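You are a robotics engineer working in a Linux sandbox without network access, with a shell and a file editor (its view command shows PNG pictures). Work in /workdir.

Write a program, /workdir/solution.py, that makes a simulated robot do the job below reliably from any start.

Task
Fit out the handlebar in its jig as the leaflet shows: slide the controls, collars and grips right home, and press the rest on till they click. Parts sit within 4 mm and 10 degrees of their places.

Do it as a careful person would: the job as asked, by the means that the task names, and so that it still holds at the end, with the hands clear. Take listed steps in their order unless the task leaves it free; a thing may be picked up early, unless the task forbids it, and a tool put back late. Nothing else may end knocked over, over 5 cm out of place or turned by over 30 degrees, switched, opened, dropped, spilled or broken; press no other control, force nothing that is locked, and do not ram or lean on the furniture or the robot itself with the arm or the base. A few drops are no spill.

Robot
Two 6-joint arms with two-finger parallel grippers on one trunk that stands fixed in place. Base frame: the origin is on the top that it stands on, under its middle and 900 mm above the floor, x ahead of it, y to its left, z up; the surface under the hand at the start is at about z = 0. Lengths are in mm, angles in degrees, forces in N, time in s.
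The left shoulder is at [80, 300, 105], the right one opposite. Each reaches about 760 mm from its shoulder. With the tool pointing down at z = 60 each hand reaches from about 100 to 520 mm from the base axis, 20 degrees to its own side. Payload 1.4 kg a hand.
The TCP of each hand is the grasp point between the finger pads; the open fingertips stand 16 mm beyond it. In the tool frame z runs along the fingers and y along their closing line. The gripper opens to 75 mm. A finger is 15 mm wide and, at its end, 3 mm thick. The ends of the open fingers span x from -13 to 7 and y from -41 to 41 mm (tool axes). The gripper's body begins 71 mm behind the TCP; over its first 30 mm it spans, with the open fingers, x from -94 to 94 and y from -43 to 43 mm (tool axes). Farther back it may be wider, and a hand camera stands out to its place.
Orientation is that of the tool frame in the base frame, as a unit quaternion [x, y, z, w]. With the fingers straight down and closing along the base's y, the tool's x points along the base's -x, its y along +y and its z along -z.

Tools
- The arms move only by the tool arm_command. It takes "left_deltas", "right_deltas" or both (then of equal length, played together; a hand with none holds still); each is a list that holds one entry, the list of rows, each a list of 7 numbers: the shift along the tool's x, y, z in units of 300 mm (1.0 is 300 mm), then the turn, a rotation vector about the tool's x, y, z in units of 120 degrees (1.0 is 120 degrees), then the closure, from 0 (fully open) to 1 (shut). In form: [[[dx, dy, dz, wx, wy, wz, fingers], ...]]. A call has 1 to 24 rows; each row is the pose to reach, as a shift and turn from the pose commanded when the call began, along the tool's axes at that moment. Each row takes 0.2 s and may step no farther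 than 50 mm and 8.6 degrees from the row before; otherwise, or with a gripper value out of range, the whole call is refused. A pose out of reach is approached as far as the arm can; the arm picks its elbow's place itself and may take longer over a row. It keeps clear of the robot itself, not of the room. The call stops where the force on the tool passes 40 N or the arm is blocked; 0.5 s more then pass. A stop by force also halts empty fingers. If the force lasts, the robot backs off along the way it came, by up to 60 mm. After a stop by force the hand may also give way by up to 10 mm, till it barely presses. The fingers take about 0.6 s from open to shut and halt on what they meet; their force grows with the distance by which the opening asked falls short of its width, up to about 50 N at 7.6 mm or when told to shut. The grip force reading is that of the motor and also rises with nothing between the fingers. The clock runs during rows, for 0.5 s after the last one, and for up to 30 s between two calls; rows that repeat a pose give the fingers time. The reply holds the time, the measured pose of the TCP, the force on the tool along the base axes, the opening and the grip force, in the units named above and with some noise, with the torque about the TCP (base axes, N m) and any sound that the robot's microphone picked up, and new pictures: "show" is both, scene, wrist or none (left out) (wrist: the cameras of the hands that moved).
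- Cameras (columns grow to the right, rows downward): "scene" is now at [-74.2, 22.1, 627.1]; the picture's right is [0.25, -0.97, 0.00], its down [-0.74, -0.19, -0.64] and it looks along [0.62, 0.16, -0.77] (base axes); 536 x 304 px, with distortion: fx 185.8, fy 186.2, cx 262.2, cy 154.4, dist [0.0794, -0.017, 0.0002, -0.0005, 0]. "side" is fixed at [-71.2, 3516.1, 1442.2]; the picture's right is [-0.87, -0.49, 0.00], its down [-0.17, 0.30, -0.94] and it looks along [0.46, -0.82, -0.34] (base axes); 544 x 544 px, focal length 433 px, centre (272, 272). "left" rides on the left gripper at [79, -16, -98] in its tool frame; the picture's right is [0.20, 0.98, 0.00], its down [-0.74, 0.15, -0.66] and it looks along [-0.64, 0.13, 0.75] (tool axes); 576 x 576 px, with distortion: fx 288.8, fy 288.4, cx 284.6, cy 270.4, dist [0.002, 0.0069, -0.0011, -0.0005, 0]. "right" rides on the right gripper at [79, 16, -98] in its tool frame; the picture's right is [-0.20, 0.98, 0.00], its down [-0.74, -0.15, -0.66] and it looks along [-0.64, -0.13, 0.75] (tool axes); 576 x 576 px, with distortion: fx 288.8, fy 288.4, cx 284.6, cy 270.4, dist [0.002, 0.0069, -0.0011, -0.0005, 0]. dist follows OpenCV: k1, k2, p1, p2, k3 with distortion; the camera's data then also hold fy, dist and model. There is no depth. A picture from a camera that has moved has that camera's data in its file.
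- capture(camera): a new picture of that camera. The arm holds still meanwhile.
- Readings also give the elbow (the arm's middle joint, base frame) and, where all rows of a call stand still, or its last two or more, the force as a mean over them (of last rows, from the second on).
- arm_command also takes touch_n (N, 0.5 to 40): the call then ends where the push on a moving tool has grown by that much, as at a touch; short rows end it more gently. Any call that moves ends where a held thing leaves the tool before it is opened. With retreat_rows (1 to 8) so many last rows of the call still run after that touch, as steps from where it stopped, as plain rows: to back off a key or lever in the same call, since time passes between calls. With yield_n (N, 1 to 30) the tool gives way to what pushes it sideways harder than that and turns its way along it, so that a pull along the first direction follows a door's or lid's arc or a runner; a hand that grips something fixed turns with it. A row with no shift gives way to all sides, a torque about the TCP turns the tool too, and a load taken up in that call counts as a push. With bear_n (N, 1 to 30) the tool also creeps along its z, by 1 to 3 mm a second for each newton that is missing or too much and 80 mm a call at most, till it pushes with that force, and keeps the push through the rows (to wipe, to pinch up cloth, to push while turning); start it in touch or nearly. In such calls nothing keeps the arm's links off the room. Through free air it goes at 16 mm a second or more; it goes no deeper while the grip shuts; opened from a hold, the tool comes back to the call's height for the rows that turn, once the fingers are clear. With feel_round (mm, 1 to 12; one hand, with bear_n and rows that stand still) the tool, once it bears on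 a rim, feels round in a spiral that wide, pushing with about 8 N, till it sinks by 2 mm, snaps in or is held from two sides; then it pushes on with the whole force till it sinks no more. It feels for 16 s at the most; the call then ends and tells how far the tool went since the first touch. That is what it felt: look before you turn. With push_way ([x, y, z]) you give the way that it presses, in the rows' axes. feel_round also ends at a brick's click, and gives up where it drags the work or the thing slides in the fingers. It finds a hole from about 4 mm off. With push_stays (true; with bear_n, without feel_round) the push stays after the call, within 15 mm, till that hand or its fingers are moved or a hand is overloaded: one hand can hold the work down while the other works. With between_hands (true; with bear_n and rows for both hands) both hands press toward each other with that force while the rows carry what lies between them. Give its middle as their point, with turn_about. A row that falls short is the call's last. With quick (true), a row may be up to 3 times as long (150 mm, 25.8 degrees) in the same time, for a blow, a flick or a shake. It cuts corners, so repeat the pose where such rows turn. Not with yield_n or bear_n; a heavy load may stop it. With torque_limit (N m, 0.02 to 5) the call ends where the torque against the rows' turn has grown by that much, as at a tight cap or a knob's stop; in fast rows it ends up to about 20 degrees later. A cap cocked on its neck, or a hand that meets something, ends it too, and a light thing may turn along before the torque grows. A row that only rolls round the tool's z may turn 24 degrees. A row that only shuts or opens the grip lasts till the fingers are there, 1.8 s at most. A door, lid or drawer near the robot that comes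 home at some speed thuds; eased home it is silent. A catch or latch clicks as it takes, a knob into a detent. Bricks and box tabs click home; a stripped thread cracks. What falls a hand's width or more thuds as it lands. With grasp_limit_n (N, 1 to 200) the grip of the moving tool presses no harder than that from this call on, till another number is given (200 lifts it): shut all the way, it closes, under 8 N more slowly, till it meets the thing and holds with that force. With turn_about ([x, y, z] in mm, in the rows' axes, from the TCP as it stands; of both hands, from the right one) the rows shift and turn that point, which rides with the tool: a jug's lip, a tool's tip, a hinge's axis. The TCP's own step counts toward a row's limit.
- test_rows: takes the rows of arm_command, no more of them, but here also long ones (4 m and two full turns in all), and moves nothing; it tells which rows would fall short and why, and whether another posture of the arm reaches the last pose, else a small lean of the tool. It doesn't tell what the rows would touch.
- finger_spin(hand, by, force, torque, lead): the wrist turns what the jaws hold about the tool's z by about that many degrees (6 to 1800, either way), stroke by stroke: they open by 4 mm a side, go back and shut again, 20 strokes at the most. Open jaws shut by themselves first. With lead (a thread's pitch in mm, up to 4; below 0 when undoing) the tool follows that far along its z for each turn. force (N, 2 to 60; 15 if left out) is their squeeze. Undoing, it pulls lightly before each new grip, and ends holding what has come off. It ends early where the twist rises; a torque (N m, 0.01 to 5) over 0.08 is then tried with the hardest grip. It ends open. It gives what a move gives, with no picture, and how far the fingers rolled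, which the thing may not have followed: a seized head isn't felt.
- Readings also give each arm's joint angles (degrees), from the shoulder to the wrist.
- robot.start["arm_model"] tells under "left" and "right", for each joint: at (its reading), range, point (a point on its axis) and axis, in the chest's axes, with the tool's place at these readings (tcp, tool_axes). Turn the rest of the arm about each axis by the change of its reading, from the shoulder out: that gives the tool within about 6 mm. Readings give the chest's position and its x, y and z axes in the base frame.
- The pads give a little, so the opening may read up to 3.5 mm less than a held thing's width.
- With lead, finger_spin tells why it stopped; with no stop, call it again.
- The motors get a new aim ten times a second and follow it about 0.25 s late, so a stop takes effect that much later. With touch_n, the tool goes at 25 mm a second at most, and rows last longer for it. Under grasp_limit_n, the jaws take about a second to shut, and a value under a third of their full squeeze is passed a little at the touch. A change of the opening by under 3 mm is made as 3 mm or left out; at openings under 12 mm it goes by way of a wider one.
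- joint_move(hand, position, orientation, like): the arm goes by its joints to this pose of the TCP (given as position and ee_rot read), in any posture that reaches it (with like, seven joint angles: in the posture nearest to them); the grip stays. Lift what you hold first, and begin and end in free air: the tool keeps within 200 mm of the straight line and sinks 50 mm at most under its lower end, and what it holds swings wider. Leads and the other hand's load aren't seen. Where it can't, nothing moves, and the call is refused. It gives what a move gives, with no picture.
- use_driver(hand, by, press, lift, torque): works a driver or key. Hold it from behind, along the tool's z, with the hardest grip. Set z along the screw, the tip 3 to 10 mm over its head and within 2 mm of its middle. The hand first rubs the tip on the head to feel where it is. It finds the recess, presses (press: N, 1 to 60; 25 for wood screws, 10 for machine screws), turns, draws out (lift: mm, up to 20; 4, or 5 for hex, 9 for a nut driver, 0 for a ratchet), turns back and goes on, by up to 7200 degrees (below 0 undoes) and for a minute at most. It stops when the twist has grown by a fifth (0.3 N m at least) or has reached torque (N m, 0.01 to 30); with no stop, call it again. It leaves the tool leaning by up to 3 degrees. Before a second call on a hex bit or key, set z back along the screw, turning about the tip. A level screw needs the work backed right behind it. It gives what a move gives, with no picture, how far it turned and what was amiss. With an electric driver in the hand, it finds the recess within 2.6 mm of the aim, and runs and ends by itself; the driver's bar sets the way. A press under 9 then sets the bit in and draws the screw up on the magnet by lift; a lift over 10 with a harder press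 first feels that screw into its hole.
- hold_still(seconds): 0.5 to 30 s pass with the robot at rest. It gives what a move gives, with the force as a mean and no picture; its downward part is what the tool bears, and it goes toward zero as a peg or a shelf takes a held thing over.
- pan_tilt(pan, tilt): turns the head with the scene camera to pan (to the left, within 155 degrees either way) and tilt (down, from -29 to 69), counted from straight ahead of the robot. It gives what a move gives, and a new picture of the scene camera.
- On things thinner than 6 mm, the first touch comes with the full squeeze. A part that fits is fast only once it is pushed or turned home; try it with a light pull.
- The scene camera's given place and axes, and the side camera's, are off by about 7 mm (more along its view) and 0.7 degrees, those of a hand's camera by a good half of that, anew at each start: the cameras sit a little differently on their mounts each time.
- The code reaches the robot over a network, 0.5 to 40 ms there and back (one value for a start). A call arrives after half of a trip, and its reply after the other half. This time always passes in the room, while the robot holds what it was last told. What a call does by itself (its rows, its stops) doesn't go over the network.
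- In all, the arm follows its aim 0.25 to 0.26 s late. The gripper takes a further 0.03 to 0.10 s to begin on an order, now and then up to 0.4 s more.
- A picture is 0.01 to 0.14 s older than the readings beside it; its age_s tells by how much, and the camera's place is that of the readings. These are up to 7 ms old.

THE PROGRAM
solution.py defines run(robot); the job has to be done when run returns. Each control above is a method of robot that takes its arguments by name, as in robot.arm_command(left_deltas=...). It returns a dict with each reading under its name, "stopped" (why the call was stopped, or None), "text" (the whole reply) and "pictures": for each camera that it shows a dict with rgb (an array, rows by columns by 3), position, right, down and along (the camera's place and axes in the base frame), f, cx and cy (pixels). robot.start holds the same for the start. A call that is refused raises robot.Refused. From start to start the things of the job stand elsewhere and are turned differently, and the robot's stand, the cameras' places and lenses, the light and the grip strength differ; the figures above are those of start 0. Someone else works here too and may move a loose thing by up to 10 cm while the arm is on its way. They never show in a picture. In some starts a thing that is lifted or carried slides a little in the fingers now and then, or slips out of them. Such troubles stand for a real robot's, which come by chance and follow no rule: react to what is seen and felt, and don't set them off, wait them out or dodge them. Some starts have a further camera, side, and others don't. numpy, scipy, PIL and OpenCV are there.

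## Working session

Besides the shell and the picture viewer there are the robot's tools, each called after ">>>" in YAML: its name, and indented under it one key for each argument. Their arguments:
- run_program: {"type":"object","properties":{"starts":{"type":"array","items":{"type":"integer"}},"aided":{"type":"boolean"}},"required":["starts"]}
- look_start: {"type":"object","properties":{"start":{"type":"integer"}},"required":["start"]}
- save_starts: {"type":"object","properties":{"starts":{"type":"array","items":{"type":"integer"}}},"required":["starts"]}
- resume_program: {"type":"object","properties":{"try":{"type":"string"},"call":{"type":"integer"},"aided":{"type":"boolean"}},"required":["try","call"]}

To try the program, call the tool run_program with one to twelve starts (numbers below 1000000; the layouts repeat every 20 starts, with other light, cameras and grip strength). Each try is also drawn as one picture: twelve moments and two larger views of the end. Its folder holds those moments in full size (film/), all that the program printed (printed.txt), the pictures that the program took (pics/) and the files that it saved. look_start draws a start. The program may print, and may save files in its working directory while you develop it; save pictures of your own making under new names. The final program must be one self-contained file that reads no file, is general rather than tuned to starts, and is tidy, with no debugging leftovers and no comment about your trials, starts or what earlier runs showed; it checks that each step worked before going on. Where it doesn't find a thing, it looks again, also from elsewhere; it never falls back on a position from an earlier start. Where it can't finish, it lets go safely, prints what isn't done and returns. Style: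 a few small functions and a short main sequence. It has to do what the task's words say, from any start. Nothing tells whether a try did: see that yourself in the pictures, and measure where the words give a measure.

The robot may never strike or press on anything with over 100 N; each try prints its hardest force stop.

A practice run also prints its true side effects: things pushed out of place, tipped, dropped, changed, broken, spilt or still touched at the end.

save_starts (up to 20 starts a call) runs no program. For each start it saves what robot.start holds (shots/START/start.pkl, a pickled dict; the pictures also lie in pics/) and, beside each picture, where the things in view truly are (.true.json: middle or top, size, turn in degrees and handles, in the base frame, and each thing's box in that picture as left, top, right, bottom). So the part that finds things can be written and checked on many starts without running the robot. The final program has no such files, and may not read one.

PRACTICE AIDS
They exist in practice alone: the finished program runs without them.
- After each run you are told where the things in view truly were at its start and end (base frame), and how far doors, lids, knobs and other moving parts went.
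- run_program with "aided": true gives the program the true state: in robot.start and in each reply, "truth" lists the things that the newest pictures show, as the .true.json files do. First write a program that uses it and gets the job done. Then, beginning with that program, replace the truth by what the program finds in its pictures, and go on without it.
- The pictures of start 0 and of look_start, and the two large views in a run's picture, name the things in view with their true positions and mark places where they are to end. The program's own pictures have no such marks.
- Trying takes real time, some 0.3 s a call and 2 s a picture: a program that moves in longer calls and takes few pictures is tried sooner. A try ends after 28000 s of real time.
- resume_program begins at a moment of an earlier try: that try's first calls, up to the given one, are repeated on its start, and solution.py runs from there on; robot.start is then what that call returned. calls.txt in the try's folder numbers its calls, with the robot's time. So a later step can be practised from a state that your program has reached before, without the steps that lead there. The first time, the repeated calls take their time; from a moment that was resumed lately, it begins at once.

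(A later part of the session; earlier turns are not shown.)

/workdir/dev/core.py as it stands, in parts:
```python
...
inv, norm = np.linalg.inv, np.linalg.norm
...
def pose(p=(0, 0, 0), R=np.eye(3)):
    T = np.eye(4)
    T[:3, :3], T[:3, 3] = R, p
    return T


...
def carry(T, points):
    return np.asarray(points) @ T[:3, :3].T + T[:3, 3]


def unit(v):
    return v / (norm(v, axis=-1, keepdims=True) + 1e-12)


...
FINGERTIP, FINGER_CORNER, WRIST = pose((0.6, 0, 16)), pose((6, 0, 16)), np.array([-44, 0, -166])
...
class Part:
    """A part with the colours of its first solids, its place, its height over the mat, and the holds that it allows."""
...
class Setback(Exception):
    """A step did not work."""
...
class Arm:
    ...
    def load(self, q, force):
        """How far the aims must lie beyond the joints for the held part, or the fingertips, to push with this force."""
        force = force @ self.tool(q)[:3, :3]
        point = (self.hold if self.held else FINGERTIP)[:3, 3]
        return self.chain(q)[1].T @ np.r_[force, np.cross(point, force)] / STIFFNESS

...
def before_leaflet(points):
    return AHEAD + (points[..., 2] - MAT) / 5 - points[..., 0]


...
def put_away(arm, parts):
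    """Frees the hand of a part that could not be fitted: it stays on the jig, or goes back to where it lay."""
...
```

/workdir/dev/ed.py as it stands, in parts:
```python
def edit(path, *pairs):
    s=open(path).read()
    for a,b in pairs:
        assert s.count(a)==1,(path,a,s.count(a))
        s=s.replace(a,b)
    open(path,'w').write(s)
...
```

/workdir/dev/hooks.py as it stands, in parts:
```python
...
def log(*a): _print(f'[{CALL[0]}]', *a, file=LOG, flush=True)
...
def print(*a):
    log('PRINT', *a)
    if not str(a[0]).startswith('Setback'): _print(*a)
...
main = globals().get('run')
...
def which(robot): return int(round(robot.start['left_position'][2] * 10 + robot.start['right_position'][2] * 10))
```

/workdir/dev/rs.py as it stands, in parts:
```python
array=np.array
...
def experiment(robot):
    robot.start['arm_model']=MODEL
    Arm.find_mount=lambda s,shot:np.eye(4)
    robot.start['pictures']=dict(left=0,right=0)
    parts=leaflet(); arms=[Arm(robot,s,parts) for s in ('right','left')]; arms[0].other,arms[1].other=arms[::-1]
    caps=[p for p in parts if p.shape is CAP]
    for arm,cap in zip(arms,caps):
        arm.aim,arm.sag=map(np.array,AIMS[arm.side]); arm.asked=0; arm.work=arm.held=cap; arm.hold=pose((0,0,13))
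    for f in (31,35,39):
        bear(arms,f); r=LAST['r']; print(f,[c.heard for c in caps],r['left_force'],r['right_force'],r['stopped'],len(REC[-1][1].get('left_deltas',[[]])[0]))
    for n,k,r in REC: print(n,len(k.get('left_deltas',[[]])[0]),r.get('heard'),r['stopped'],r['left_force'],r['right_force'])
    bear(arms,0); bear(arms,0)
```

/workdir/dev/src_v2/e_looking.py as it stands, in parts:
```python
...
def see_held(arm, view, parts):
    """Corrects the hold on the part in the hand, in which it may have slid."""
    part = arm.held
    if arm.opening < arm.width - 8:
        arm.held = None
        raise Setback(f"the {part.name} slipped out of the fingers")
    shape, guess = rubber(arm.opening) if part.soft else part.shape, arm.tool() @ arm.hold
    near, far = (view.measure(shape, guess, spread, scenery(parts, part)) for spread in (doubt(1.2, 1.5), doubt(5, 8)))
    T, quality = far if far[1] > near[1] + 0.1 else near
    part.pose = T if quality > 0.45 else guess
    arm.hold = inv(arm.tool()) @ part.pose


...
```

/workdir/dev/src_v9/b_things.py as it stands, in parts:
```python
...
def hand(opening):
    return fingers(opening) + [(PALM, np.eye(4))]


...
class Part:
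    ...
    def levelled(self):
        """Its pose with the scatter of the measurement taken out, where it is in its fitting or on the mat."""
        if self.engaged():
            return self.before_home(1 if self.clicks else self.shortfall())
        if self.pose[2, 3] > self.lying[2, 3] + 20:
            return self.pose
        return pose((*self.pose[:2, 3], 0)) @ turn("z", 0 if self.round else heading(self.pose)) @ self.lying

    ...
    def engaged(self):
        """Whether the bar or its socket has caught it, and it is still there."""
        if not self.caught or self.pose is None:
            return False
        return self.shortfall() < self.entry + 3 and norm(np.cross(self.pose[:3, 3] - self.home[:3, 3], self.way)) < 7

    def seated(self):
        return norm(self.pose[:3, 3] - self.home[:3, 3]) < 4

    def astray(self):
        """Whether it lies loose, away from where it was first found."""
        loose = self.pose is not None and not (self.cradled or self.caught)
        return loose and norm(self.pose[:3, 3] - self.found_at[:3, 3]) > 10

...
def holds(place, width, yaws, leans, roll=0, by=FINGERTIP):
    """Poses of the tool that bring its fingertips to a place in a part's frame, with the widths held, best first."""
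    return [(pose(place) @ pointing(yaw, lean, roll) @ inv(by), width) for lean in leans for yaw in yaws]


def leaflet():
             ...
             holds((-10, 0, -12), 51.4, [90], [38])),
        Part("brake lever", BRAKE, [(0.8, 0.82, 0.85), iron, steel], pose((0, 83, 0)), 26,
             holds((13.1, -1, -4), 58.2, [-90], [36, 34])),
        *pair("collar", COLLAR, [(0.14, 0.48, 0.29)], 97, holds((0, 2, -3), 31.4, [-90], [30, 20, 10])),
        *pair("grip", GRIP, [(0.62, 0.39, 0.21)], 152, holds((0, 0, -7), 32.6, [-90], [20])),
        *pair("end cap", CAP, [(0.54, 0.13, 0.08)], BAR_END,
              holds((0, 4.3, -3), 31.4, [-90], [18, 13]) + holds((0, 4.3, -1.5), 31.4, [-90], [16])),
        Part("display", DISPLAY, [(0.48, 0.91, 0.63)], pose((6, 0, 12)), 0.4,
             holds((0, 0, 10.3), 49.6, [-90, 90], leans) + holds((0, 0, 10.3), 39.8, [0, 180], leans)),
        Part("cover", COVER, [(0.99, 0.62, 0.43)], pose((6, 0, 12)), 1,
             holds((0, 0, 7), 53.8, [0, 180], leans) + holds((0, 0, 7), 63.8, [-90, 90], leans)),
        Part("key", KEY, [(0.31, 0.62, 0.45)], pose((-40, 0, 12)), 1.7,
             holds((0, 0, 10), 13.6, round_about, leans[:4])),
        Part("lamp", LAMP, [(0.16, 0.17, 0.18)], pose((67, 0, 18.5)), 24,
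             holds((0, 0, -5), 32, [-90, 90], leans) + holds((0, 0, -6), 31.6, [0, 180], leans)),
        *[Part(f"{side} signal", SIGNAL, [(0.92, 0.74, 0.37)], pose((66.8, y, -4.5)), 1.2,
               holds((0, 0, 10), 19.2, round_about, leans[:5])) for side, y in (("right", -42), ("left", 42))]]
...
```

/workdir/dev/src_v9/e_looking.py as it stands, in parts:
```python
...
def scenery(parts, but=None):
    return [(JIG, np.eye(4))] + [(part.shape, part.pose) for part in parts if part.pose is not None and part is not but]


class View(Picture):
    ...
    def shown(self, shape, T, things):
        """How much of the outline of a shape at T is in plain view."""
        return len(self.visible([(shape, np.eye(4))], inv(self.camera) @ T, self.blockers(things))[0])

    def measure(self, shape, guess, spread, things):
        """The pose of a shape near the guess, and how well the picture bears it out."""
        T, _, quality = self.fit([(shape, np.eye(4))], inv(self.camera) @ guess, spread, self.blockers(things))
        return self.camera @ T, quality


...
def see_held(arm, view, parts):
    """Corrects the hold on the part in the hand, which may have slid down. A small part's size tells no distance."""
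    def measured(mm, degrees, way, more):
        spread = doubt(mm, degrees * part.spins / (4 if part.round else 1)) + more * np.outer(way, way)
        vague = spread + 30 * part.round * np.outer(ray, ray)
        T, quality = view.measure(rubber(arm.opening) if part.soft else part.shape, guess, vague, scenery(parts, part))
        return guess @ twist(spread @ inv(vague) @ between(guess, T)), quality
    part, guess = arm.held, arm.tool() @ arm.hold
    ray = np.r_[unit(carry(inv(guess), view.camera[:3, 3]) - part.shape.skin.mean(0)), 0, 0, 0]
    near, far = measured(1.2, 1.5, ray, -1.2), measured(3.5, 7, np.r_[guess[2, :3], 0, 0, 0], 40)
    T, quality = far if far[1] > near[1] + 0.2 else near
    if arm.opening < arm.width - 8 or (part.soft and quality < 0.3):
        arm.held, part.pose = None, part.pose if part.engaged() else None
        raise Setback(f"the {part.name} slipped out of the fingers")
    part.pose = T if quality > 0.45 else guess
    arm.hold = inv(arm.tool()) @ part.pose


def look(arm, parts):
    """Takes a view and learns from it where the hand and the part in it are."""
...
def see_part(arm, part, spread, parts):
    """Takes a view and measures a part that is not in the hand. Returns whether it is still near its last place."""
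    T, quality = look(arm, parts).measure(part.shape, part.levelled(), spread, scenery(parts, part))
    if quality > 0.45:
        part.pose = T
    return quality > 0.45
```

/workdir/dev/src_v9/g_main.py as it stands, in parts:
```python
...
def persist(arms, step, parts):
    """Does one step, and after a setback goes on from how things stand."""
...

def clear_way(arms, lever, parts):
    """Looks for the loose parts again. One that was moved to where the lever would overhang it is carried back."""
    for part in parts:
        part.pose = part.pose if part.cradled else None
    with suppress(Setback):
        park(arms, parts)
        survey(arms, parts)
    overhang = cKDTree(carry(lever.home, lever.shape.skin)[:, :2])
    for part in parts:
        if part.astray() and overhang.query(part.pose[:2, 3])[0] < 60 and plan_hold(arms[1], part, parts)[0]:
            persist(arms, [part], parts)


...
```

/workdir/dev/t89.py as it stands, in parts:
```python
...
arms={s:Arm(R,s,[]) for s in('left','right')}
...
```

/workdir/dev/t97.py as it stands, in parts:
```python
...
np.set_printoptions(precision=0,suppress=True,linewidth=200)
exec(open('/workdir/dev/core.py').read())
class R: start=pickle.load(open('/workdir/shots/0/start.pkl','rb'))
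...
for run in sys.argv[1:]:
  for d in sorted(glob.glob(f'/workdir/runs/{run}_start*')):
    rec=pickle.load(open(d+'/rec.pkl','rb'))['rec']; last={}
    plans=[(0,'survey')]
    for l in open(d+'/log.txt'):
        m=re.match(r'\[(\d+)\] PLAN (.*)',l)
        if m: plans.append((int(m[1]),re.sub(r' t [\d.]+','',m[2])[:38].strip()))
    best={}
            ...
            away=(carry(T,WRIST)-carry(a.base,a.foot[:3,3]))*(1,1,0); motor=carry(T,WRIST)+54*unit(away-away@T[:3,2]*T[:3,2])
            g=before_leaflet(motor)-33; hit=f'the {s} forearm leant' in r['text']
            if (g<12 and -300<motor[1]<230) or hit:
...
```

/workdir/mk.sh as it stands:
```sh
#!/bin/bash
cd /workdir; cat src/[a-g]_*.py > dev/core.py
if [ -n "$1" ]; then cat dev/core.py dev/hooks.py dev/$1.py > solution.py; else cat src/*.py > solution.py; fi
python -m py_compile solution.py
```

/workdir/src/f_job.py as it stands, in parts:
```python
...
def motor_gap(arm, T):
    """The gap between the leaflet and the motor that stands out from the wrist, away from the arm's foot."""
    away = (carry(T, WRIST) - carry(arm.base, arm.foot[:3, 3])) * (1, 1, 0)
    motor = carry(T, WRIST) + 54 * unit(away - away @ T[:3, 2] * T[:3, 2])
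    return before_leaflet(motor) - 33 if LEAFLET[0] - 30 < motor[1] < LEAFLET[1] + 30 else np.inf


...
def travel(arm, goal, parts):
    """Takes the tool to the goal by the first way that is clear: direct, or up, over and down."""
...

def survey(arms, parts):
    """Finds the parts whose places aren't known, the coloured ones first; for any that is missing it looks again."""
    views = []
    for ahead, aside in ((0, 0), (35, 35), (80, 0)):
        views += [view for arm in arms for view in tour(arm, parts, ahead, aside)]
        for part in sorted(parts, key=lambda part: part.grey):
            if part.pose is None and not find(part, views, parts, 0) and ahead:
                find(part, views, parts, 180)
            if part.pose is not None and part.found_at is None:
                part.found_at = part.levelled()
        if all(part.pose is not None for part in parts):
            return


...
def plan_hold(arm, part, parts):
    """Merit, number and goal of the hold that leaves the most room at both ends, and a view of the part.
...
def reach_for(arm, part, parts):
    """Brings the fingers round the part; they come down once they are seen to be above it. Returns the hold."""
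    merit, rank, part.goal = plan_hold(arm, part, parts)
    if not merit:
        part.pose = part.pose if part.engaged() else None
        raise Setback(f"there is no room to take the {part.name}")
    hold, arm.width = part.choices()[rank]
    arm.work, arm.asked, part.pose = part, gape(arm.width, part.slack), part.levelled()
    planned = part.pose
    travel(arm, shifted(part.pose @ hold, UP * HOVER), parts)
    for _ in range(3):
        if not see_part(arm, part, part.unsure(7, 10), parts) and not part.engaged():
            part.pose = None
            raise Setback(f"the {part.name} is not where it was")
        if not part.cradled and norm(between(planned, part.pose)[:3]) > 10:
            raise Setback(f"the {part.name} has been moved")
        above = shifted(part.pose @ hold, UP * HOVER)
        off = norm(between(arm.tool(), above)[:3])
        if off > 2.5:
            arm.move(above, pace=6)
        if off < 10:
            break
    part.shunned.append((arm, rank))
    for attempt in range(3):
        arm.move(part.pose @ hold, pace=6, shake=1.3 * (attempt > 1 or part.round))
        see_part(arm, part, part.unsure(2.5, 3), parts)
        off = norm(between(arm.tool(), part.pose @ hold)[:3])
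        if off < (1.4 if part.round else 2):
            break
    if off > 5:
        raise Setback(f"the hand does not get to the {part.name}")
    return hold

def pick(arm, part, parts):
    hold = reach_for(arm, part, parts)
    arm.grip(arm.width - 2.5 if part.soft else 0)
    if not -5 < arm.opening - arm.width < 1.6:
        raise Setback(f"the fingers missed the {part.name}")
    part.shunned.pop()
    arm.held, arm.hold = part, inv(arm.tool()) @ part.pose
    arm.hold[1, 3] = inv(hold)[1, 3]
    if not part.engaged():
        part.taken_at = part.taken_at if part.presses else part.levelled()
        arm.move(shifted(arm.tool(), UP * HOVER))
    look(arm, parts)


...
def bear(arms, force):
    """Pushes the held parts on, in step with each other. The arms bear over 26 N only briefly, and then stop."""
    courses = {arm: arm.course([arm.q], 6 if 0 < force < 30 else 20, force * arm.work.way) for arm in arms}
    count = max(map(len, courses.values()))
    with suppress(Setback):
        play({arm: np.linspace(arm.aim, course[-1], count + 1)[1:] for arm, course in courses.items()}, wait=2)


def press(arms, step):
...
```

```bash
cd /workdir && export OMP_NUM_THREADS=1 OPENBLAS_NUM_THREADS=1 && cat dev/t91.py && cat > dev/t98.py <<'E'
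# motor gap by the flaw-corrected pose: tool from jig fits
import sys,glob,re,pickle,numpy as np
np.set_printoptions(precision=0,suppress=True,linewidth=200)
exec(open('/workdir/dev/core.py').read())
rows=[]
for run in sys.argv[1:]:
  for d in sorted(glob.glob(f'/workdir/runs/{run}_start*')):
    D=pickle.load(open(d+'/rec.pkl','rb')); rec,fits=D['rec'],D['fits']
    mount={'right':inv(fits[0]['out'][0]),'left':inv(fits[1]['out'][0])}
    plans=[(0,'survey')]
    for l in open(d+'/log.txt'):
        m=re.match(r'\[(\d+)\] PLAN (.*)',l)
        if m: plans.append((int(m[1]),re.sub(r' t [\d.]+','',m[2])[:38].strip()))
    best={}
    for f in fits[2:]:
        c=f['call']; n,k,r=rec[c-1]; s='left' if 'left_deltas' in k else 'right'
        jig=[T for nm,T in f['others'] if nm=='JIG']
        if not jig or f['group'][0][0]=='JIG': continue
        T=inv(jig[0])@inv(mount[s]); foot=np.array([-190,(300 if s=='left' else -300)-70,0])
        away=(carry(T,WRIST)-foot)*(1,1,0); motor=carry(T,WRIST)+54*unit(away-away@T[:3,2]*T[:3,2])
        g=before_leaflet(motor)-33; hit=any(f'the {s} forearm leant' in rec[j][2]['text'] for j in (c-1,c-2))
        if (g<14 and -300<motor[1]<230) or hit:
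            p=[p for p in plans if p[0]<c][-1]; key=(p,s)
            if key not in best or hit or (g<best[key][0] and not best[key][1]): best[key]=(g,hit,motor,c)
    for (p,s),(g,hit,m,i) in best.items(): rows.append((g,f'{d[-12:]} {i} {p[1]} gap {g:.1f} motor {m} {"HIT" if hit else ""}'))
for g,l in sorted(rows): print(l.replace('_start',' '))
E
python dev/t98.py 022 023 025 | cut -c1-150 | awk 'NR<=32 || /HIT/'
```

```text
# plan for a moved part: t91.py name nfitted "x,y" ...
import sys,time; A=sys.argv[1:]; sys.argv=['x']; exec(open('/workdir/dev/t89.py').read())
for xy in A[2:]:
    parts,part=scene(A[0]); n=int(A[1]); x,y=eval(xy); s=xy; t0=time.time()
    for i,p in enumerate(parts): p.fitted=i<n; p.pose=p.at_rest() if i<n else p.found_at
    part.pose=pose((x,y,0))@part.lying; part.due=n>9
    (m,rank,goal),side=max(((plan_hold(a,part,parts),sd) for sd,a in arms.items()),key=lambda p:p[0][0])
    h,w=part.choices()[rank]; T=part.pose@h
    s+=' | %s m%.4f rank %d w%d yaw%d z%s'%(side[0],m,rank,w,np.degrees(np.arctan2(-T[0,1],T[1,1])),np.round(-T[:2,2]*60))+(' home' if goal is part.home else ' tip%s turn %d'%((h@FINGERTIP)[:2,3],heading(goal)))
    print(s,'gap',clearances(arms[side],[T,shifted(T,UP*HOVER)],gape(w,12),obstacles(parts,part)),'t%.0f'%(time.time()-t0),flush=True)
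025 109 131 display left lean 0 yaw [90, 90] 49.6 gap -2.1 motor [188. 115. 121.] HIT
025 107 137 display left lean 0 yaw [90, 0] 49.400 gap -0.6 motor [185. 134. 113.] HIT
025 105 146 display left lean 0 yaw [91, 45] 49.40 gap 0.3 motor [183. 113. 110.] HIT
025 102 137 display left lean 0 yaw [90, 90] 49.6 gap 0.7 motor [184. 115. 118.] 
025 103 134 display left lean 0 yaw [90, 45] 49.6 gap 0.9 motor [184. 116. 116.] 
025 105 134 display left lean 0 yaw [90, 45] 49.6 gap 1.2 motor [183. 118. 116.] HIT
/023 84 368 display left lean 25 yaw [-90, -90] 49 gap 1.3 motor [185. 109. 125.] 
025 106 153 display left lean 0 yaw [90, 0] 49.6 m gap 1.5 motor [183. 115. 118.] HIT
025 107 595 right signal right lean 10 yaw [165, 1 gap 2.5 motor [ 183. -174.  120.] 
/023 94 337 display left lean 25 yaw [-90, -90] 49 gap 3.1 motor [183. 109. 124.] HIT
025 108 136 display left lean 0 yaw [89, 45] 49.6 gap 3.2 motor [180. 114. 111.] HIT
/023 92 349 display left lean 25 yaw [-90, -90] 49 gap 3.4 motor [181. 106. 117.] 
025 105 565 lamp left lean 10 yaw [-91, -90] 32 me gap 3.6 motor [182. 175. 123.] 
/022 78 366 display left lean 25 yaw [-90, -90] 49 gap 4.0 motor [182. 108. 122.] 
/023 93 349 display left lean 25 yaw [-90, -90] 49 gap 4.1 motor [181. 111. 118.] 
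/022 80 336 display left lean 25 yaw [-90, -90] 49 gap 4.2 motor [181. 109. 121.] 
/022 73 397 display left lean 25 yaw [-90, -90] 49 gap 4.2 motor [181. 111. 120.] 
/022 82 335 display left lean 25 yaw [-90, -90] 49 gap 4.2 motor [181. 109. 119.] 
/023 89 362 display left lean 25 yaw [-90, -90] 49 gap 4.3 motor [181. 108. 120.] HIT
025 106 167 display left lean 0 yaw [94, 0] 49.400 gap 4.5 motor [179. 134. 108.] 
/022 79 451 lamp left lean 10 yaw [-92, -90] 32 me gap 4.5 motor [182. 176. 125.] 
025 104 144 display left lean 0 yaw [90, 45] 49.6 gap 4.6 motor [179. 116. 110.] 
/023 95 351 display left lean 25 yaw [-89, -90] 49 gap 4.8 motor [180. 107. 118.] 
025 106 589 lamp left lean 20 yaw [-89, -90] 32 me gap 4.8 motor [181. 217. 123.] 
025 103 148 display left lean 0 yaw [91, 90] 49.40 gap 5.1 motor [178. 133. 109.] 
/022 72 324 display left lean 25 yaw [-89, -90] 49 gap 5.2 motor [180. 104. 118.] 
/022 72 459 lamp left lean 10 yaw [-90, -90] 32 me gap 5.3 motor [181. 179. 126.] 
/022 82 539 right signal right lean 25 yaw [90, 75 gap 5.3 motor [ 181. -232.  126.] 
/023 91 382 display left lean 25 yaw [-90, -90] 49 gap 5.3 motor [180. 110. 121.] 
/022 75 376 display left lean 25 yaw [-90, -90] 49 gap 5.3 motor [180. 108. 119.] 
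/023 88 339 display left lean 25 yaw [-89, -90] 49 gap 5.4 motor [180. 107. 120.] 
/022 81 338 display left lean 25 yaw [-90, -90] 49 gap 5.4 motor [180. 108. 119.] 
025 108 206 display left lean 0 yaw [45, 89] 49.6 gap 7.1 motor [180. 119. 127.] HIT
```

```bash
cd /workdir && export OMP_NUM_THREADS=1 OPENBLAS_NUM_THREADS=1 && python - <<'E'
exec(open('/workdir/dev/ed.py').read())
edit('/workdir/src/e_looking.py',
('''    """Takes a view and measures a part that is not in the hand. Returns whether it is still near its last place."""
    T, quality = look(arm, parts).measure(part.shape, part.levelled(), spread, scenery(parts, part))
    if quality > 0.45:
        part.pose = T
    return quality > 0.45
''','''    """Takes a view and measures a part that is not in the hand. Returns False if the view shows that it is gone."""
    view, others = look(arm, parts), scenery(parts, part)
    T, quality = view.measure(part.shape, part.levelled(), spread, others)
    if quality > 0.45:
        part.pose = T
    return quality > 0.45 or view.shown(part.shape, part.levelled(), others) < 20
'''))
edit('/workdir/src/f_job.py',
('''    planned = part.pose
    travel(''','''    planned = part.pose
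    part.shunned.append((arm, rank))
    travel('''),
('''            break
    part.shunned.append((arm, rank))
''','''            break
'''),
('before_leaflet(motor) - 33','before_leaflet(motor) - 35'))
edit('/workdir/src/b_things.py',
('''             holds((0, 0, 10.3), 49.6, [-90, 90], leans) + holds((0, 0, 10.3), 39.8, [0, 180], leans)),''',
'''             holds((0, 0, 10), 49.6, [-90], leans, 2.5) + holds((0, 0, 10), 49.6, [90], leans, -2.5)
             + holds((0, 0, 10.3), 39.8, [0, 180], leans)),'''))
edit('/workdir/src/g_main.py',
('''def clear_way(arms, lever, parts):
    """Looks for the loose parts again. One that was moved to where the lever would overhang it is carried back."""''',
'''def clear_way(arms, parts):
    """Looks for the loose parts again. One that was moved to where the bar's parts will overhang it is carried back."""'''),
('''    overhang = cKDTree(carry(lever.home, lever.shape.skin)[:, :2])
    for part in parts:
        if part.astray() and overhang.query(part.pose[:2, 3])[0] < 60 and plan_hold(arms[1], part, parts)[0]:
            persist(arms, [part], parts)
''','''    overhang = cKDTree(np.concatenate([carry(part.home, part.shape.skin)[:, :2] for part in parts if part.on_bar]))
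    for part in parts:
        if part.astray() and overhang.query(part.pose[:2, 3])[0] < 60:
            if any(plan_hold(arm, part, parts)[0] for arm in arms):
                persist(arms, [part], parts)
'''),
('''    try:
        survey(arms, parts)
''','''    with suppress(Setback):
        survey(arms, parts)
    try:
'''),
('clear_way(arms, lever, parts)\n            for','clear_way(arms, parts)\n            for'))
E
./mk.sh full; cat dev/t89.py | head -40; cat dev/t49.py | head -30
```

```text
# map of the best hold's gaps for a moved loose part:  t89.py name half
import pickle,sys; ARGS=sys.argv[1:]; exec(open('/workdir/dev/core.py').read()); np.set_printoptions(precision=0,suppress=True,linewidth=200)
exec('KNOWN'+open('/workdir/dev/hooks.py').read().split('\nKNOWN')[1].split('\nmain')[0])
class R: start=pickle.load(open('/workdir/shots/0/start.pkl','rb'))
arms={s:Arm(R,s,[]) for s in('left','right')}
for a in arms.values(): a.base=pose((-250,-70,TABLE))
def scene(name):
    parts=leaflet(); k=[p.name for p in parts].index(name)
    for i,p in enumerate(parts):
        p.found_at=pose(np.r_[np.subtract(KNOWN[p.name],(250,70)),0],p.home[:3,:3])@p.lying; p.pose=p.at_rest() if i<k else p.found_at; p.fitted=i<k
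    return parts,parts[k]
def free(part,T,parts):
    P=carry(T,part.shape.skin)[:,:2]; O=np.concatenate([carry(o.found_at,o.shape.skin)[:,:2] for o in parts if o is not part])
    return cKDTree(O).query(P)[0].min()>2 and abs(P).max(1).min()>32 and P[:,0].max()<176
def gap(arm,T,op,tree):
    g=min(arm.leeway(T),arm.leeway(shifted(T,UP*HOVER)))-2
    return min(g,clearances(arm,[T,shifted(T,UP*HOVER)],op,tree).min()) if g>0 else 0
if __name__=='__main__' and ARGS:
    parts,part=scene(ARGS[0]); tree=obstacles(parts,part); c=part.found_at[:3,3]
    print('    ',' '.join('%4d'%(c[1]+dy) for dy in range(100,-101,-20)))
    for dx in range(40,-101,-14):
        row=[]
        for dy in range(100,-101,-20):
            T=shifted(part.found_at,(dx,dy,0))
            if np.hypot(dx,dy)>103 or not free(part,T,parts): row.append('   .'); continue
            g=[(gap(a,T@h,gape(w,12),tree),s) for s,a in arms.items() for h,w in part.holds[::1+part.round*2]]; b=max(g); row.append('%3d%s'%(max(b[0],0),b[1][0]))
        print('%4d'%(c[0]+dx),' '.join(row),flush=True)
# jumps of resting parts between consecutive truths (someone moved them)
import pickle,glob,sys,numpy as np
S={'bell':[(374,212,42)],'brake':[(309,340,33)],'switch':[(381,102,35)],'throttle':[(310,-200,33)],'collar':[(240,308,28),(240,-204,28)],'grip':[(382,358,28),(382,-254,28)],'cap':[(240,356,28),(240,-252,28)],'display':[(378,158,19)],'cover':[(308,-276,21)],'key':[(360,-174,20)],'lamp':[(379,267,32)],'signal':[(336,-142,24),(388,-142,24)]}
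for d in sorted(sum([glob.glob(f'/workdir/runs/{a}*/rec.pkl') for a in sys.argv[1:]],[])):
    rec=pickle.load(open(d,'rb'))['rec']; seen={}
    for i,(n,k,r) in enumerate(rec):
        for t in r.get('truth') or []:
            key=[s for s in S if s in t['name']]
            if not key: continue
            key=key[-1] if 'cover' not in t['name'] else 'cover'
            c=np.array(t['centre']); p=min(S[key],key=lambda p:np.linalg.norm(c-p)); 
            if abs(c[2]-p[2])<8 and np.linalg.norm(c-p)>12 and (key,p) not in seen: seen[key,p]=f'{i+1}:{key}{c.astype(int)} y{t["yaw"]:.0f} t{t["tilt"]}'
    print(d.split('/')[3],len(rec),' | '.join(list(seen.values())[:4]),len(seen))
```

```bash
cd /workdir && export OMP_NUM_THREADS=1 OPENBLAS_NUM_THREADS=1 && python - <<'E'
exec(open('/workdir/dev/ed.py').read())
edit('/workdir/src/b_things.py',
('''    def seated(self):''','''    def forget(self):
        """Drops its pose, so that it is looked for again, unless it is caught in its place."""
        self.pose = self.pose if self.engaged() else None

    def seated(self):'''))
edit('/workdir/src/e_looking.py',
('''        arm.held, part.pose = None, part.pose if part.engaged() else None
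''','''        arm.held = None
        part.forget()
'''))
edit('/workdir/src/f_job.py',
('''        part.pose = part.pose if part.engaged() else None
        raise Setback(f"there is no room''','''        part.forget()
        raise Setback(f"there is no room'''),
('''            part.pose = None
            raise Setback(f"the {part.name} is not where''','''            part.forget()
            raise Setback(f"the {part.name} is not where'''),
('''        raise Setback(f"the fingers missed''','''        part.forget()
        raise Setback(f"the fingers missed'''))
E
./mk.sh full; cat dev/mv.py; python dev/t49.py 017 020 022 023 | cut -c1-170 | grep ':'; grep -h "PLAN brake" runs/02[23]*/log.txt | cut -c1-7 | tr '\n' ' '
```

```text
# full job, but before clear_way the robot itself carries the display and the key to bad places
_clear = clear_way
BAD = {'display': [(79, 75), (71, 108), (74, 86), (95, 85), (58, 125), (143, 93), (48, 112), (86, 68), (70, 150)], 'key': [(50, -164), (28, -204), (152, -244), (35, -224), (45, -185), (152, -175), (15, -235)]}
def clear_way(arms, lever, parts):
    for part in parts:
        if part.name in BAD:
            places = BAD[part.name]; keep = part.found_at
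            part.found_at = pose((*places[NUMBER[0] % len(places)], 0)) @ part.lying
            log('PRINT placing', part.name, part.found_at[:2, 3])
            if max(plan_hold(a, part, parts)[0] for a in arms) > 0.0005:
                try: persist(arms, [part], parts)
                except Setback as e:
                    log('PRINT placing:', e)
                    for a in arms: put_away(a, parts)
            else: log('PRINT placing: no plan')
            part.found_at, part.shunned = keep, []
            log('PRINT placed')
    return _clear(arms, lever, parts)
NUMBER = [0]
def experiment(robot):
    NUMBER[0] = which(robot); main(robot)
017_start32 1021 1:grip[240 308  28] y162 t90 | 1:grip[ 240 -204   28] y-5 t90 | 1020:signal[ 358 -153   24] y-84 t1 3
017_start34 646 1:grip[240 308  28] y162 t90 | 1:grip[ 240 -204   28] y-5 t90 2
017_start39 819 1:grip[240 308  28] y162 t90 | 1:grip[ 240 -204   28] y-5 t90 | 453:cover[ 307 -246   21] y-91 t0 | 715:cap[252 333  23] y98 t163 4
017_start40 606 1:grip[240 308  28] y162 t90 | 1:grip[ 240 -204   28] y-5 t90 2
017_start44 707 1:grip[240 308  28] y162 t90 | 3:grip[ 240 -204   28] y-5 t90 | 683:signal[355 129  23] y-26 t49 3
017_start45 877 1:grip[240 308  28] y162 t90 | 1:grip[ 240 -204   28] y-5 t90 2
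017_start46 404 1:grip[240 308  28] y162 t90 | 1:grip[ 240 -204   28] y-5 t90 | 313:display[321 178  19] y-89 t0 3
017_start47 177 1:grip[240 308  28] y162 t90 | 3:grip[ 240 -204   28] y-5 t90 2
017_start48 669 1:grip[240 308  28] y162 t90 | 1:grip[ 240 -204   28] y-5 t90 2
017_start49 661 1:grip[240 308  28] y162 t90 | 3:grip[ 240 -204   28] y-5 t90 2
017_start50 745 1:grip[240 308  28] y162 t90 | 1:grip[ 240 -204   28] y-5 t90 | 450:cap[234 343  28] y4 t90 | 450:display[369 144  20] y-91 t0 10
017_start51 678 1:grip[240 308  28] y162 t90 | 1:grip[ 240 -204   28] y-5 t90 2
020_start39 438 1:grip[240 308  28] y162 t90 | 1:grip[ 240 -204   28] y-5 t90 | 33:display[307 137  19] y-82 t0 | 399:cap[233 317  28] y1 t90 10
020_start46 555 1:grip[240 308  28] y162 t90 | 1:grip[ 240 -204   28] y-5 t90 2
020_start47 539 1:grip[240 308  28] y162 t90 | 3:grip[ 240 -204   28] y-5 t90 2
020_start50 685 1:grip[240 308  28] y162 t90 | 1:grip[ 240 -204   28] y-5 t90 2
020_start64 617 1:grip[240 308  28] y162 t90 | 1:grip[ 240 -204   28] y-5 t90 2
020_start65 562 1:grip[240 308  28] y162 t90 | 3:grip[ 240 -204   28] y-5 t90 2
020_start66 557 1:grip[240 308  28] y162 t90 | 1:grip[ 240 -204   28] y-5 t90 2
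020_start67 1165 1:grip[240 308  28] y162 t90 | 1:grip[ 240 -204   28] y-5 t90 2
020_start68 554 1:grip[240 308  28] y162 t90 | 3:grip[ 240 -204   28] y-5 t90 2
020_start69 540 1:grip[240 308  28] y162 t90 | 1:grip[ 240 -204   28] y-5 t90 2
020_start70 393 1:grip[240 308  28] y162 t90 | 1:grip[ 240 -204   28] y-5 t90 2
020_start71 599 1:grip[240 308  28] y162 t90 | 1:grip[ 240 -204   28] y-5 t90 2
022_start72 570 1:grip[240 308  28] y162 t90 | 3:grip[ 240 -204   28] y-5 t90 2
022_start73 642 1:grip[240 308  28] y162 t90 | 1:grip[ 240 -204   28] y-5 t90 | 274:cover[ 327 -252   21] y-92 t0 3
022_start74 285 1:grip[240 308  28] y162 t90 | 1:grip[ 240 -204   28] y-5 t90 2
022_start75 597 1:grip[240 308  28] y162 t90 | 1:grip[ 240 -204   28] y-5 t90 2
022_start76 555 1:grip[240 308  28] y162 t90 | 1:grip[ 240 -204   28] y-5 t90 2
022_start77 802 1:grip[240 308  28] y162 t90 | 3:grip[ 240 -204   28] y-5 t90 | 588:lamp[380 174  32] y-88 t0 | 588:signal[ 325 -233   24] y-115 t146 5
022_start78 613 1:grip[240 308  28] y162 t90 | 1:grip[ 240 -204   28] y-5 t90 2
022_start79 568 1:grip[240 308  28] y162 t90 | 1:grip[ 240 -204   28] y-5 t90 2
022_start80 605 1:grip[240 308  28] y162 t90 | 3:grip[ 240 -204   28] y-5 t90 2
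022_start81 562 1:grip[240 308  28] y162 t90 | 1:grip[ 240 -204   28] y-5 t90 2
022_start82 620 1:grip[240 308  28] y162 t90 | 3:grip[ 240 -204   28] y-5 t90 2
022_start83 416 1:grip[240 308  28] y162 t90 | 1:grip[ 240 -204   28] y-5 t90 | 363:display[367 145  20] y-91 t1 | 363:cover[ 287 -287   24] y-91 t1 8
023_start84 590 1:grip[240 308  28] y162 t90 | 3:grip[ 240 -204   28] y-5 t90 2
023_start85 605 1:grip[240 308  28] y162 t90 | 1:grip[ 240 -204   28] y-5 t90 2
023_start86 545 1:grip[240 308  28] y162 t90 | 1:grip[ 240 -204   28] y-5 t90 | 44:display[329 145  19] y-92 t0 3
023_start87 587 1:grip[240 308  28] y162 t90 | 1:grip[ 240 -204   28] y-5 t90 2
023_start88 662 1:grip[240 308  28] y162 t90 | 1:grip[ 240 -204   28] y-5 t90 2
023_start89 599 1:grip[240 308  28] y162 t90 | 3:grip[ 240 -204   28] y-5 t90 2
023_start90 621 1:grip[240 308  28] y162 t90 | 1:grip[ 240 -204   28] y-5 t90 2
023_start91 615 1:grip[240 308  28] y162 t90 | 1:grip[ 240 -204   28] y-5 t90 2
023_start92 577 1:grip[240 308  28] y162 t90 | 1:grip[ 240 -204   28] y-5 t90 2
023_start93 560 1:grip[240 308  28] y162 t90 | 1:grip[ 240 -204   28] y-5 t90 2
023_start94 554 1:grip[240 308  28] y162 t90 | 3:grip[ 240 -204   28] y-5 t90 2
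023_start95 564 1:grip[240 308  28] y162 t90 | 1:grip[ 240 -204   28] y-5 t90 2
[120] P [146] P [183] P [134] P [187] P [211] P [235] P [119] P [126] P [133] P [116] P [120] P [134] P [125] P [128] P [120] P [129] P [131] P [154] P [124] P [124] P [127] P [166] P [160] P [124] P [117] P [124] P [121] P 
```

```bash
cd /workdir && export OMP_NUM_THREADS=1 OPENBLAS_NUM_THREADS=1 && python dev/t91.py display 10 "128,88" "100,60" "110,130"; python dev/t91.py key 3 "28,-204" "50,-164" "35,-224" "-10,-235" "45,-130"
```

```text
128,88 | l m0.8121 rank 3 w49 yaw-90 z[-2. 25.] home gap [ 8. 15.] t0
100,60 | l m0.0008 rank 11 w49 yaw90 z[-3. -0.] tip[0. 0.] turn 0 gap [0. 1.] t3
110,130 | l m0.0569 rank 0 w49 yaw-90 z[-3. 10.] home gap [ 1. 17.] t4
28,-204 | r m0.0627 rank 123 w13 yaw0 z[ -0. -10.] tip[0. 0.] turn -90 gap [ 7. 11.] t5
50,-164 | r m0.0445 rank 109 w13 yaw0 z[-16.  -0.] tip[-2.  0.] turn 45 gap [ 7. 19.] t6
35,-224 | r m0.1997 rank 78 w13 yaw0 z[-0. -0.] tip[0. 0.] turn 90 gap [10. 18.] t6
-10,-235 | r m0.0927 rank 64 w13 yaw75 z[ -7. -24.] tip[0. 0.] turn 0 gap [ 5. 11.] t8
45,-130 | r m0.0167 rank 8 w13 yaw0 z[-10.  -0.] tip[0. 0.] turn 0 gap [ 6. 19.] t5
```

```bash
cd /workdir && export OMP_NUM_THREADS=1 OPENBLAS_NUM_THREADS=1 && cat > dev/mv.py <<'E'
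# full job, but in half of the starts the robot itself carries the key to a bad place before clear_way
_clear = clear_way
BAD = {'key': [(50, -164), (28, -204), (35, -224)]}
def clear_way(arms, parts):
    for part in parts:
        if part.name in BAD and NUMBER[0] % 2:
            places = BAD[part.name]; keep = part.found_at
            part.found_at = pose((*places[NUMBER[0] % len(places)], 0)) @ part.lying
            log('PRINT placing', part.name, part.found_at[:2, 3])
            if max(plan_hold(a, part, parts)[0] for a in arms) > 0.0005:
                try: persist(arms, [part], parts)
                except Setback as e:
                    log('PRINT placing:', e)
                    for a in arms: put_away(a, parts)
            else: log('PRINT placing: no plan')
            part.found_at, part.shunned = keep, []
            log('PRINT placed')
    return _clear(arms, parts)
NUMBER = [0]
def experiment(robot):
    NUMBER[0] = which(robot); main(robot)
E
./mk.sh mv; cat dev/smoke.py | head -20; timeout 500 python dev/sim.py full 0 | tail -8; awk 'length>120' src/*.py
```

```text
# runs solution.py against a fake robot that replays start readings: catches hook errors only
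import pickle,os,sys,numpy as np
os.chdir('/tmp')
g={'__name__':'sol'}; exec(open('/workdir/solution.py').read(),g)
st=pickle.load(open('/workdir/shots/0/start.pkl','rb'))
class R:
    start=st
    class Refused(Exception): pass
    def arm_command(s,**k): return dict(st,stopped=None,text='time: 1\nfoo')
    def joint_move(s,**k): return dict(st,stopped=None,text='time: 1\nfoo')
g['run'](R()); print(open('/tmp/log.txt').read()[-1500:] if os.path.exists('/tmp/log.txt') else '')
t508 n296 PLAN display left t None lean 25 yaw [-90, -90] 49.6 merit 0.81 
t561 n323 PLAN cover right t None lean 20 yaw [0, 0] 53.8 merit 0.70 
t611 n349 PLAN key right t None lean 25 yaw [15, 15] 13.6 merit 0.57 
t669 n378 PLAN lamp left t None lean 20 yaw [-90, -90] 32 merit 0.50 
t721 n405 PLAN right signal right t None lean 10 yaw [75, 75] 19.2 merit 1.34 
t778 n433 PLAN left signal left t None lean 30 yaw [-75, -75] 19.2 merit 0.96 
All parts are fitted.
sim s 861.8000000000001 calls 476 cpu 26.248983144760132
```

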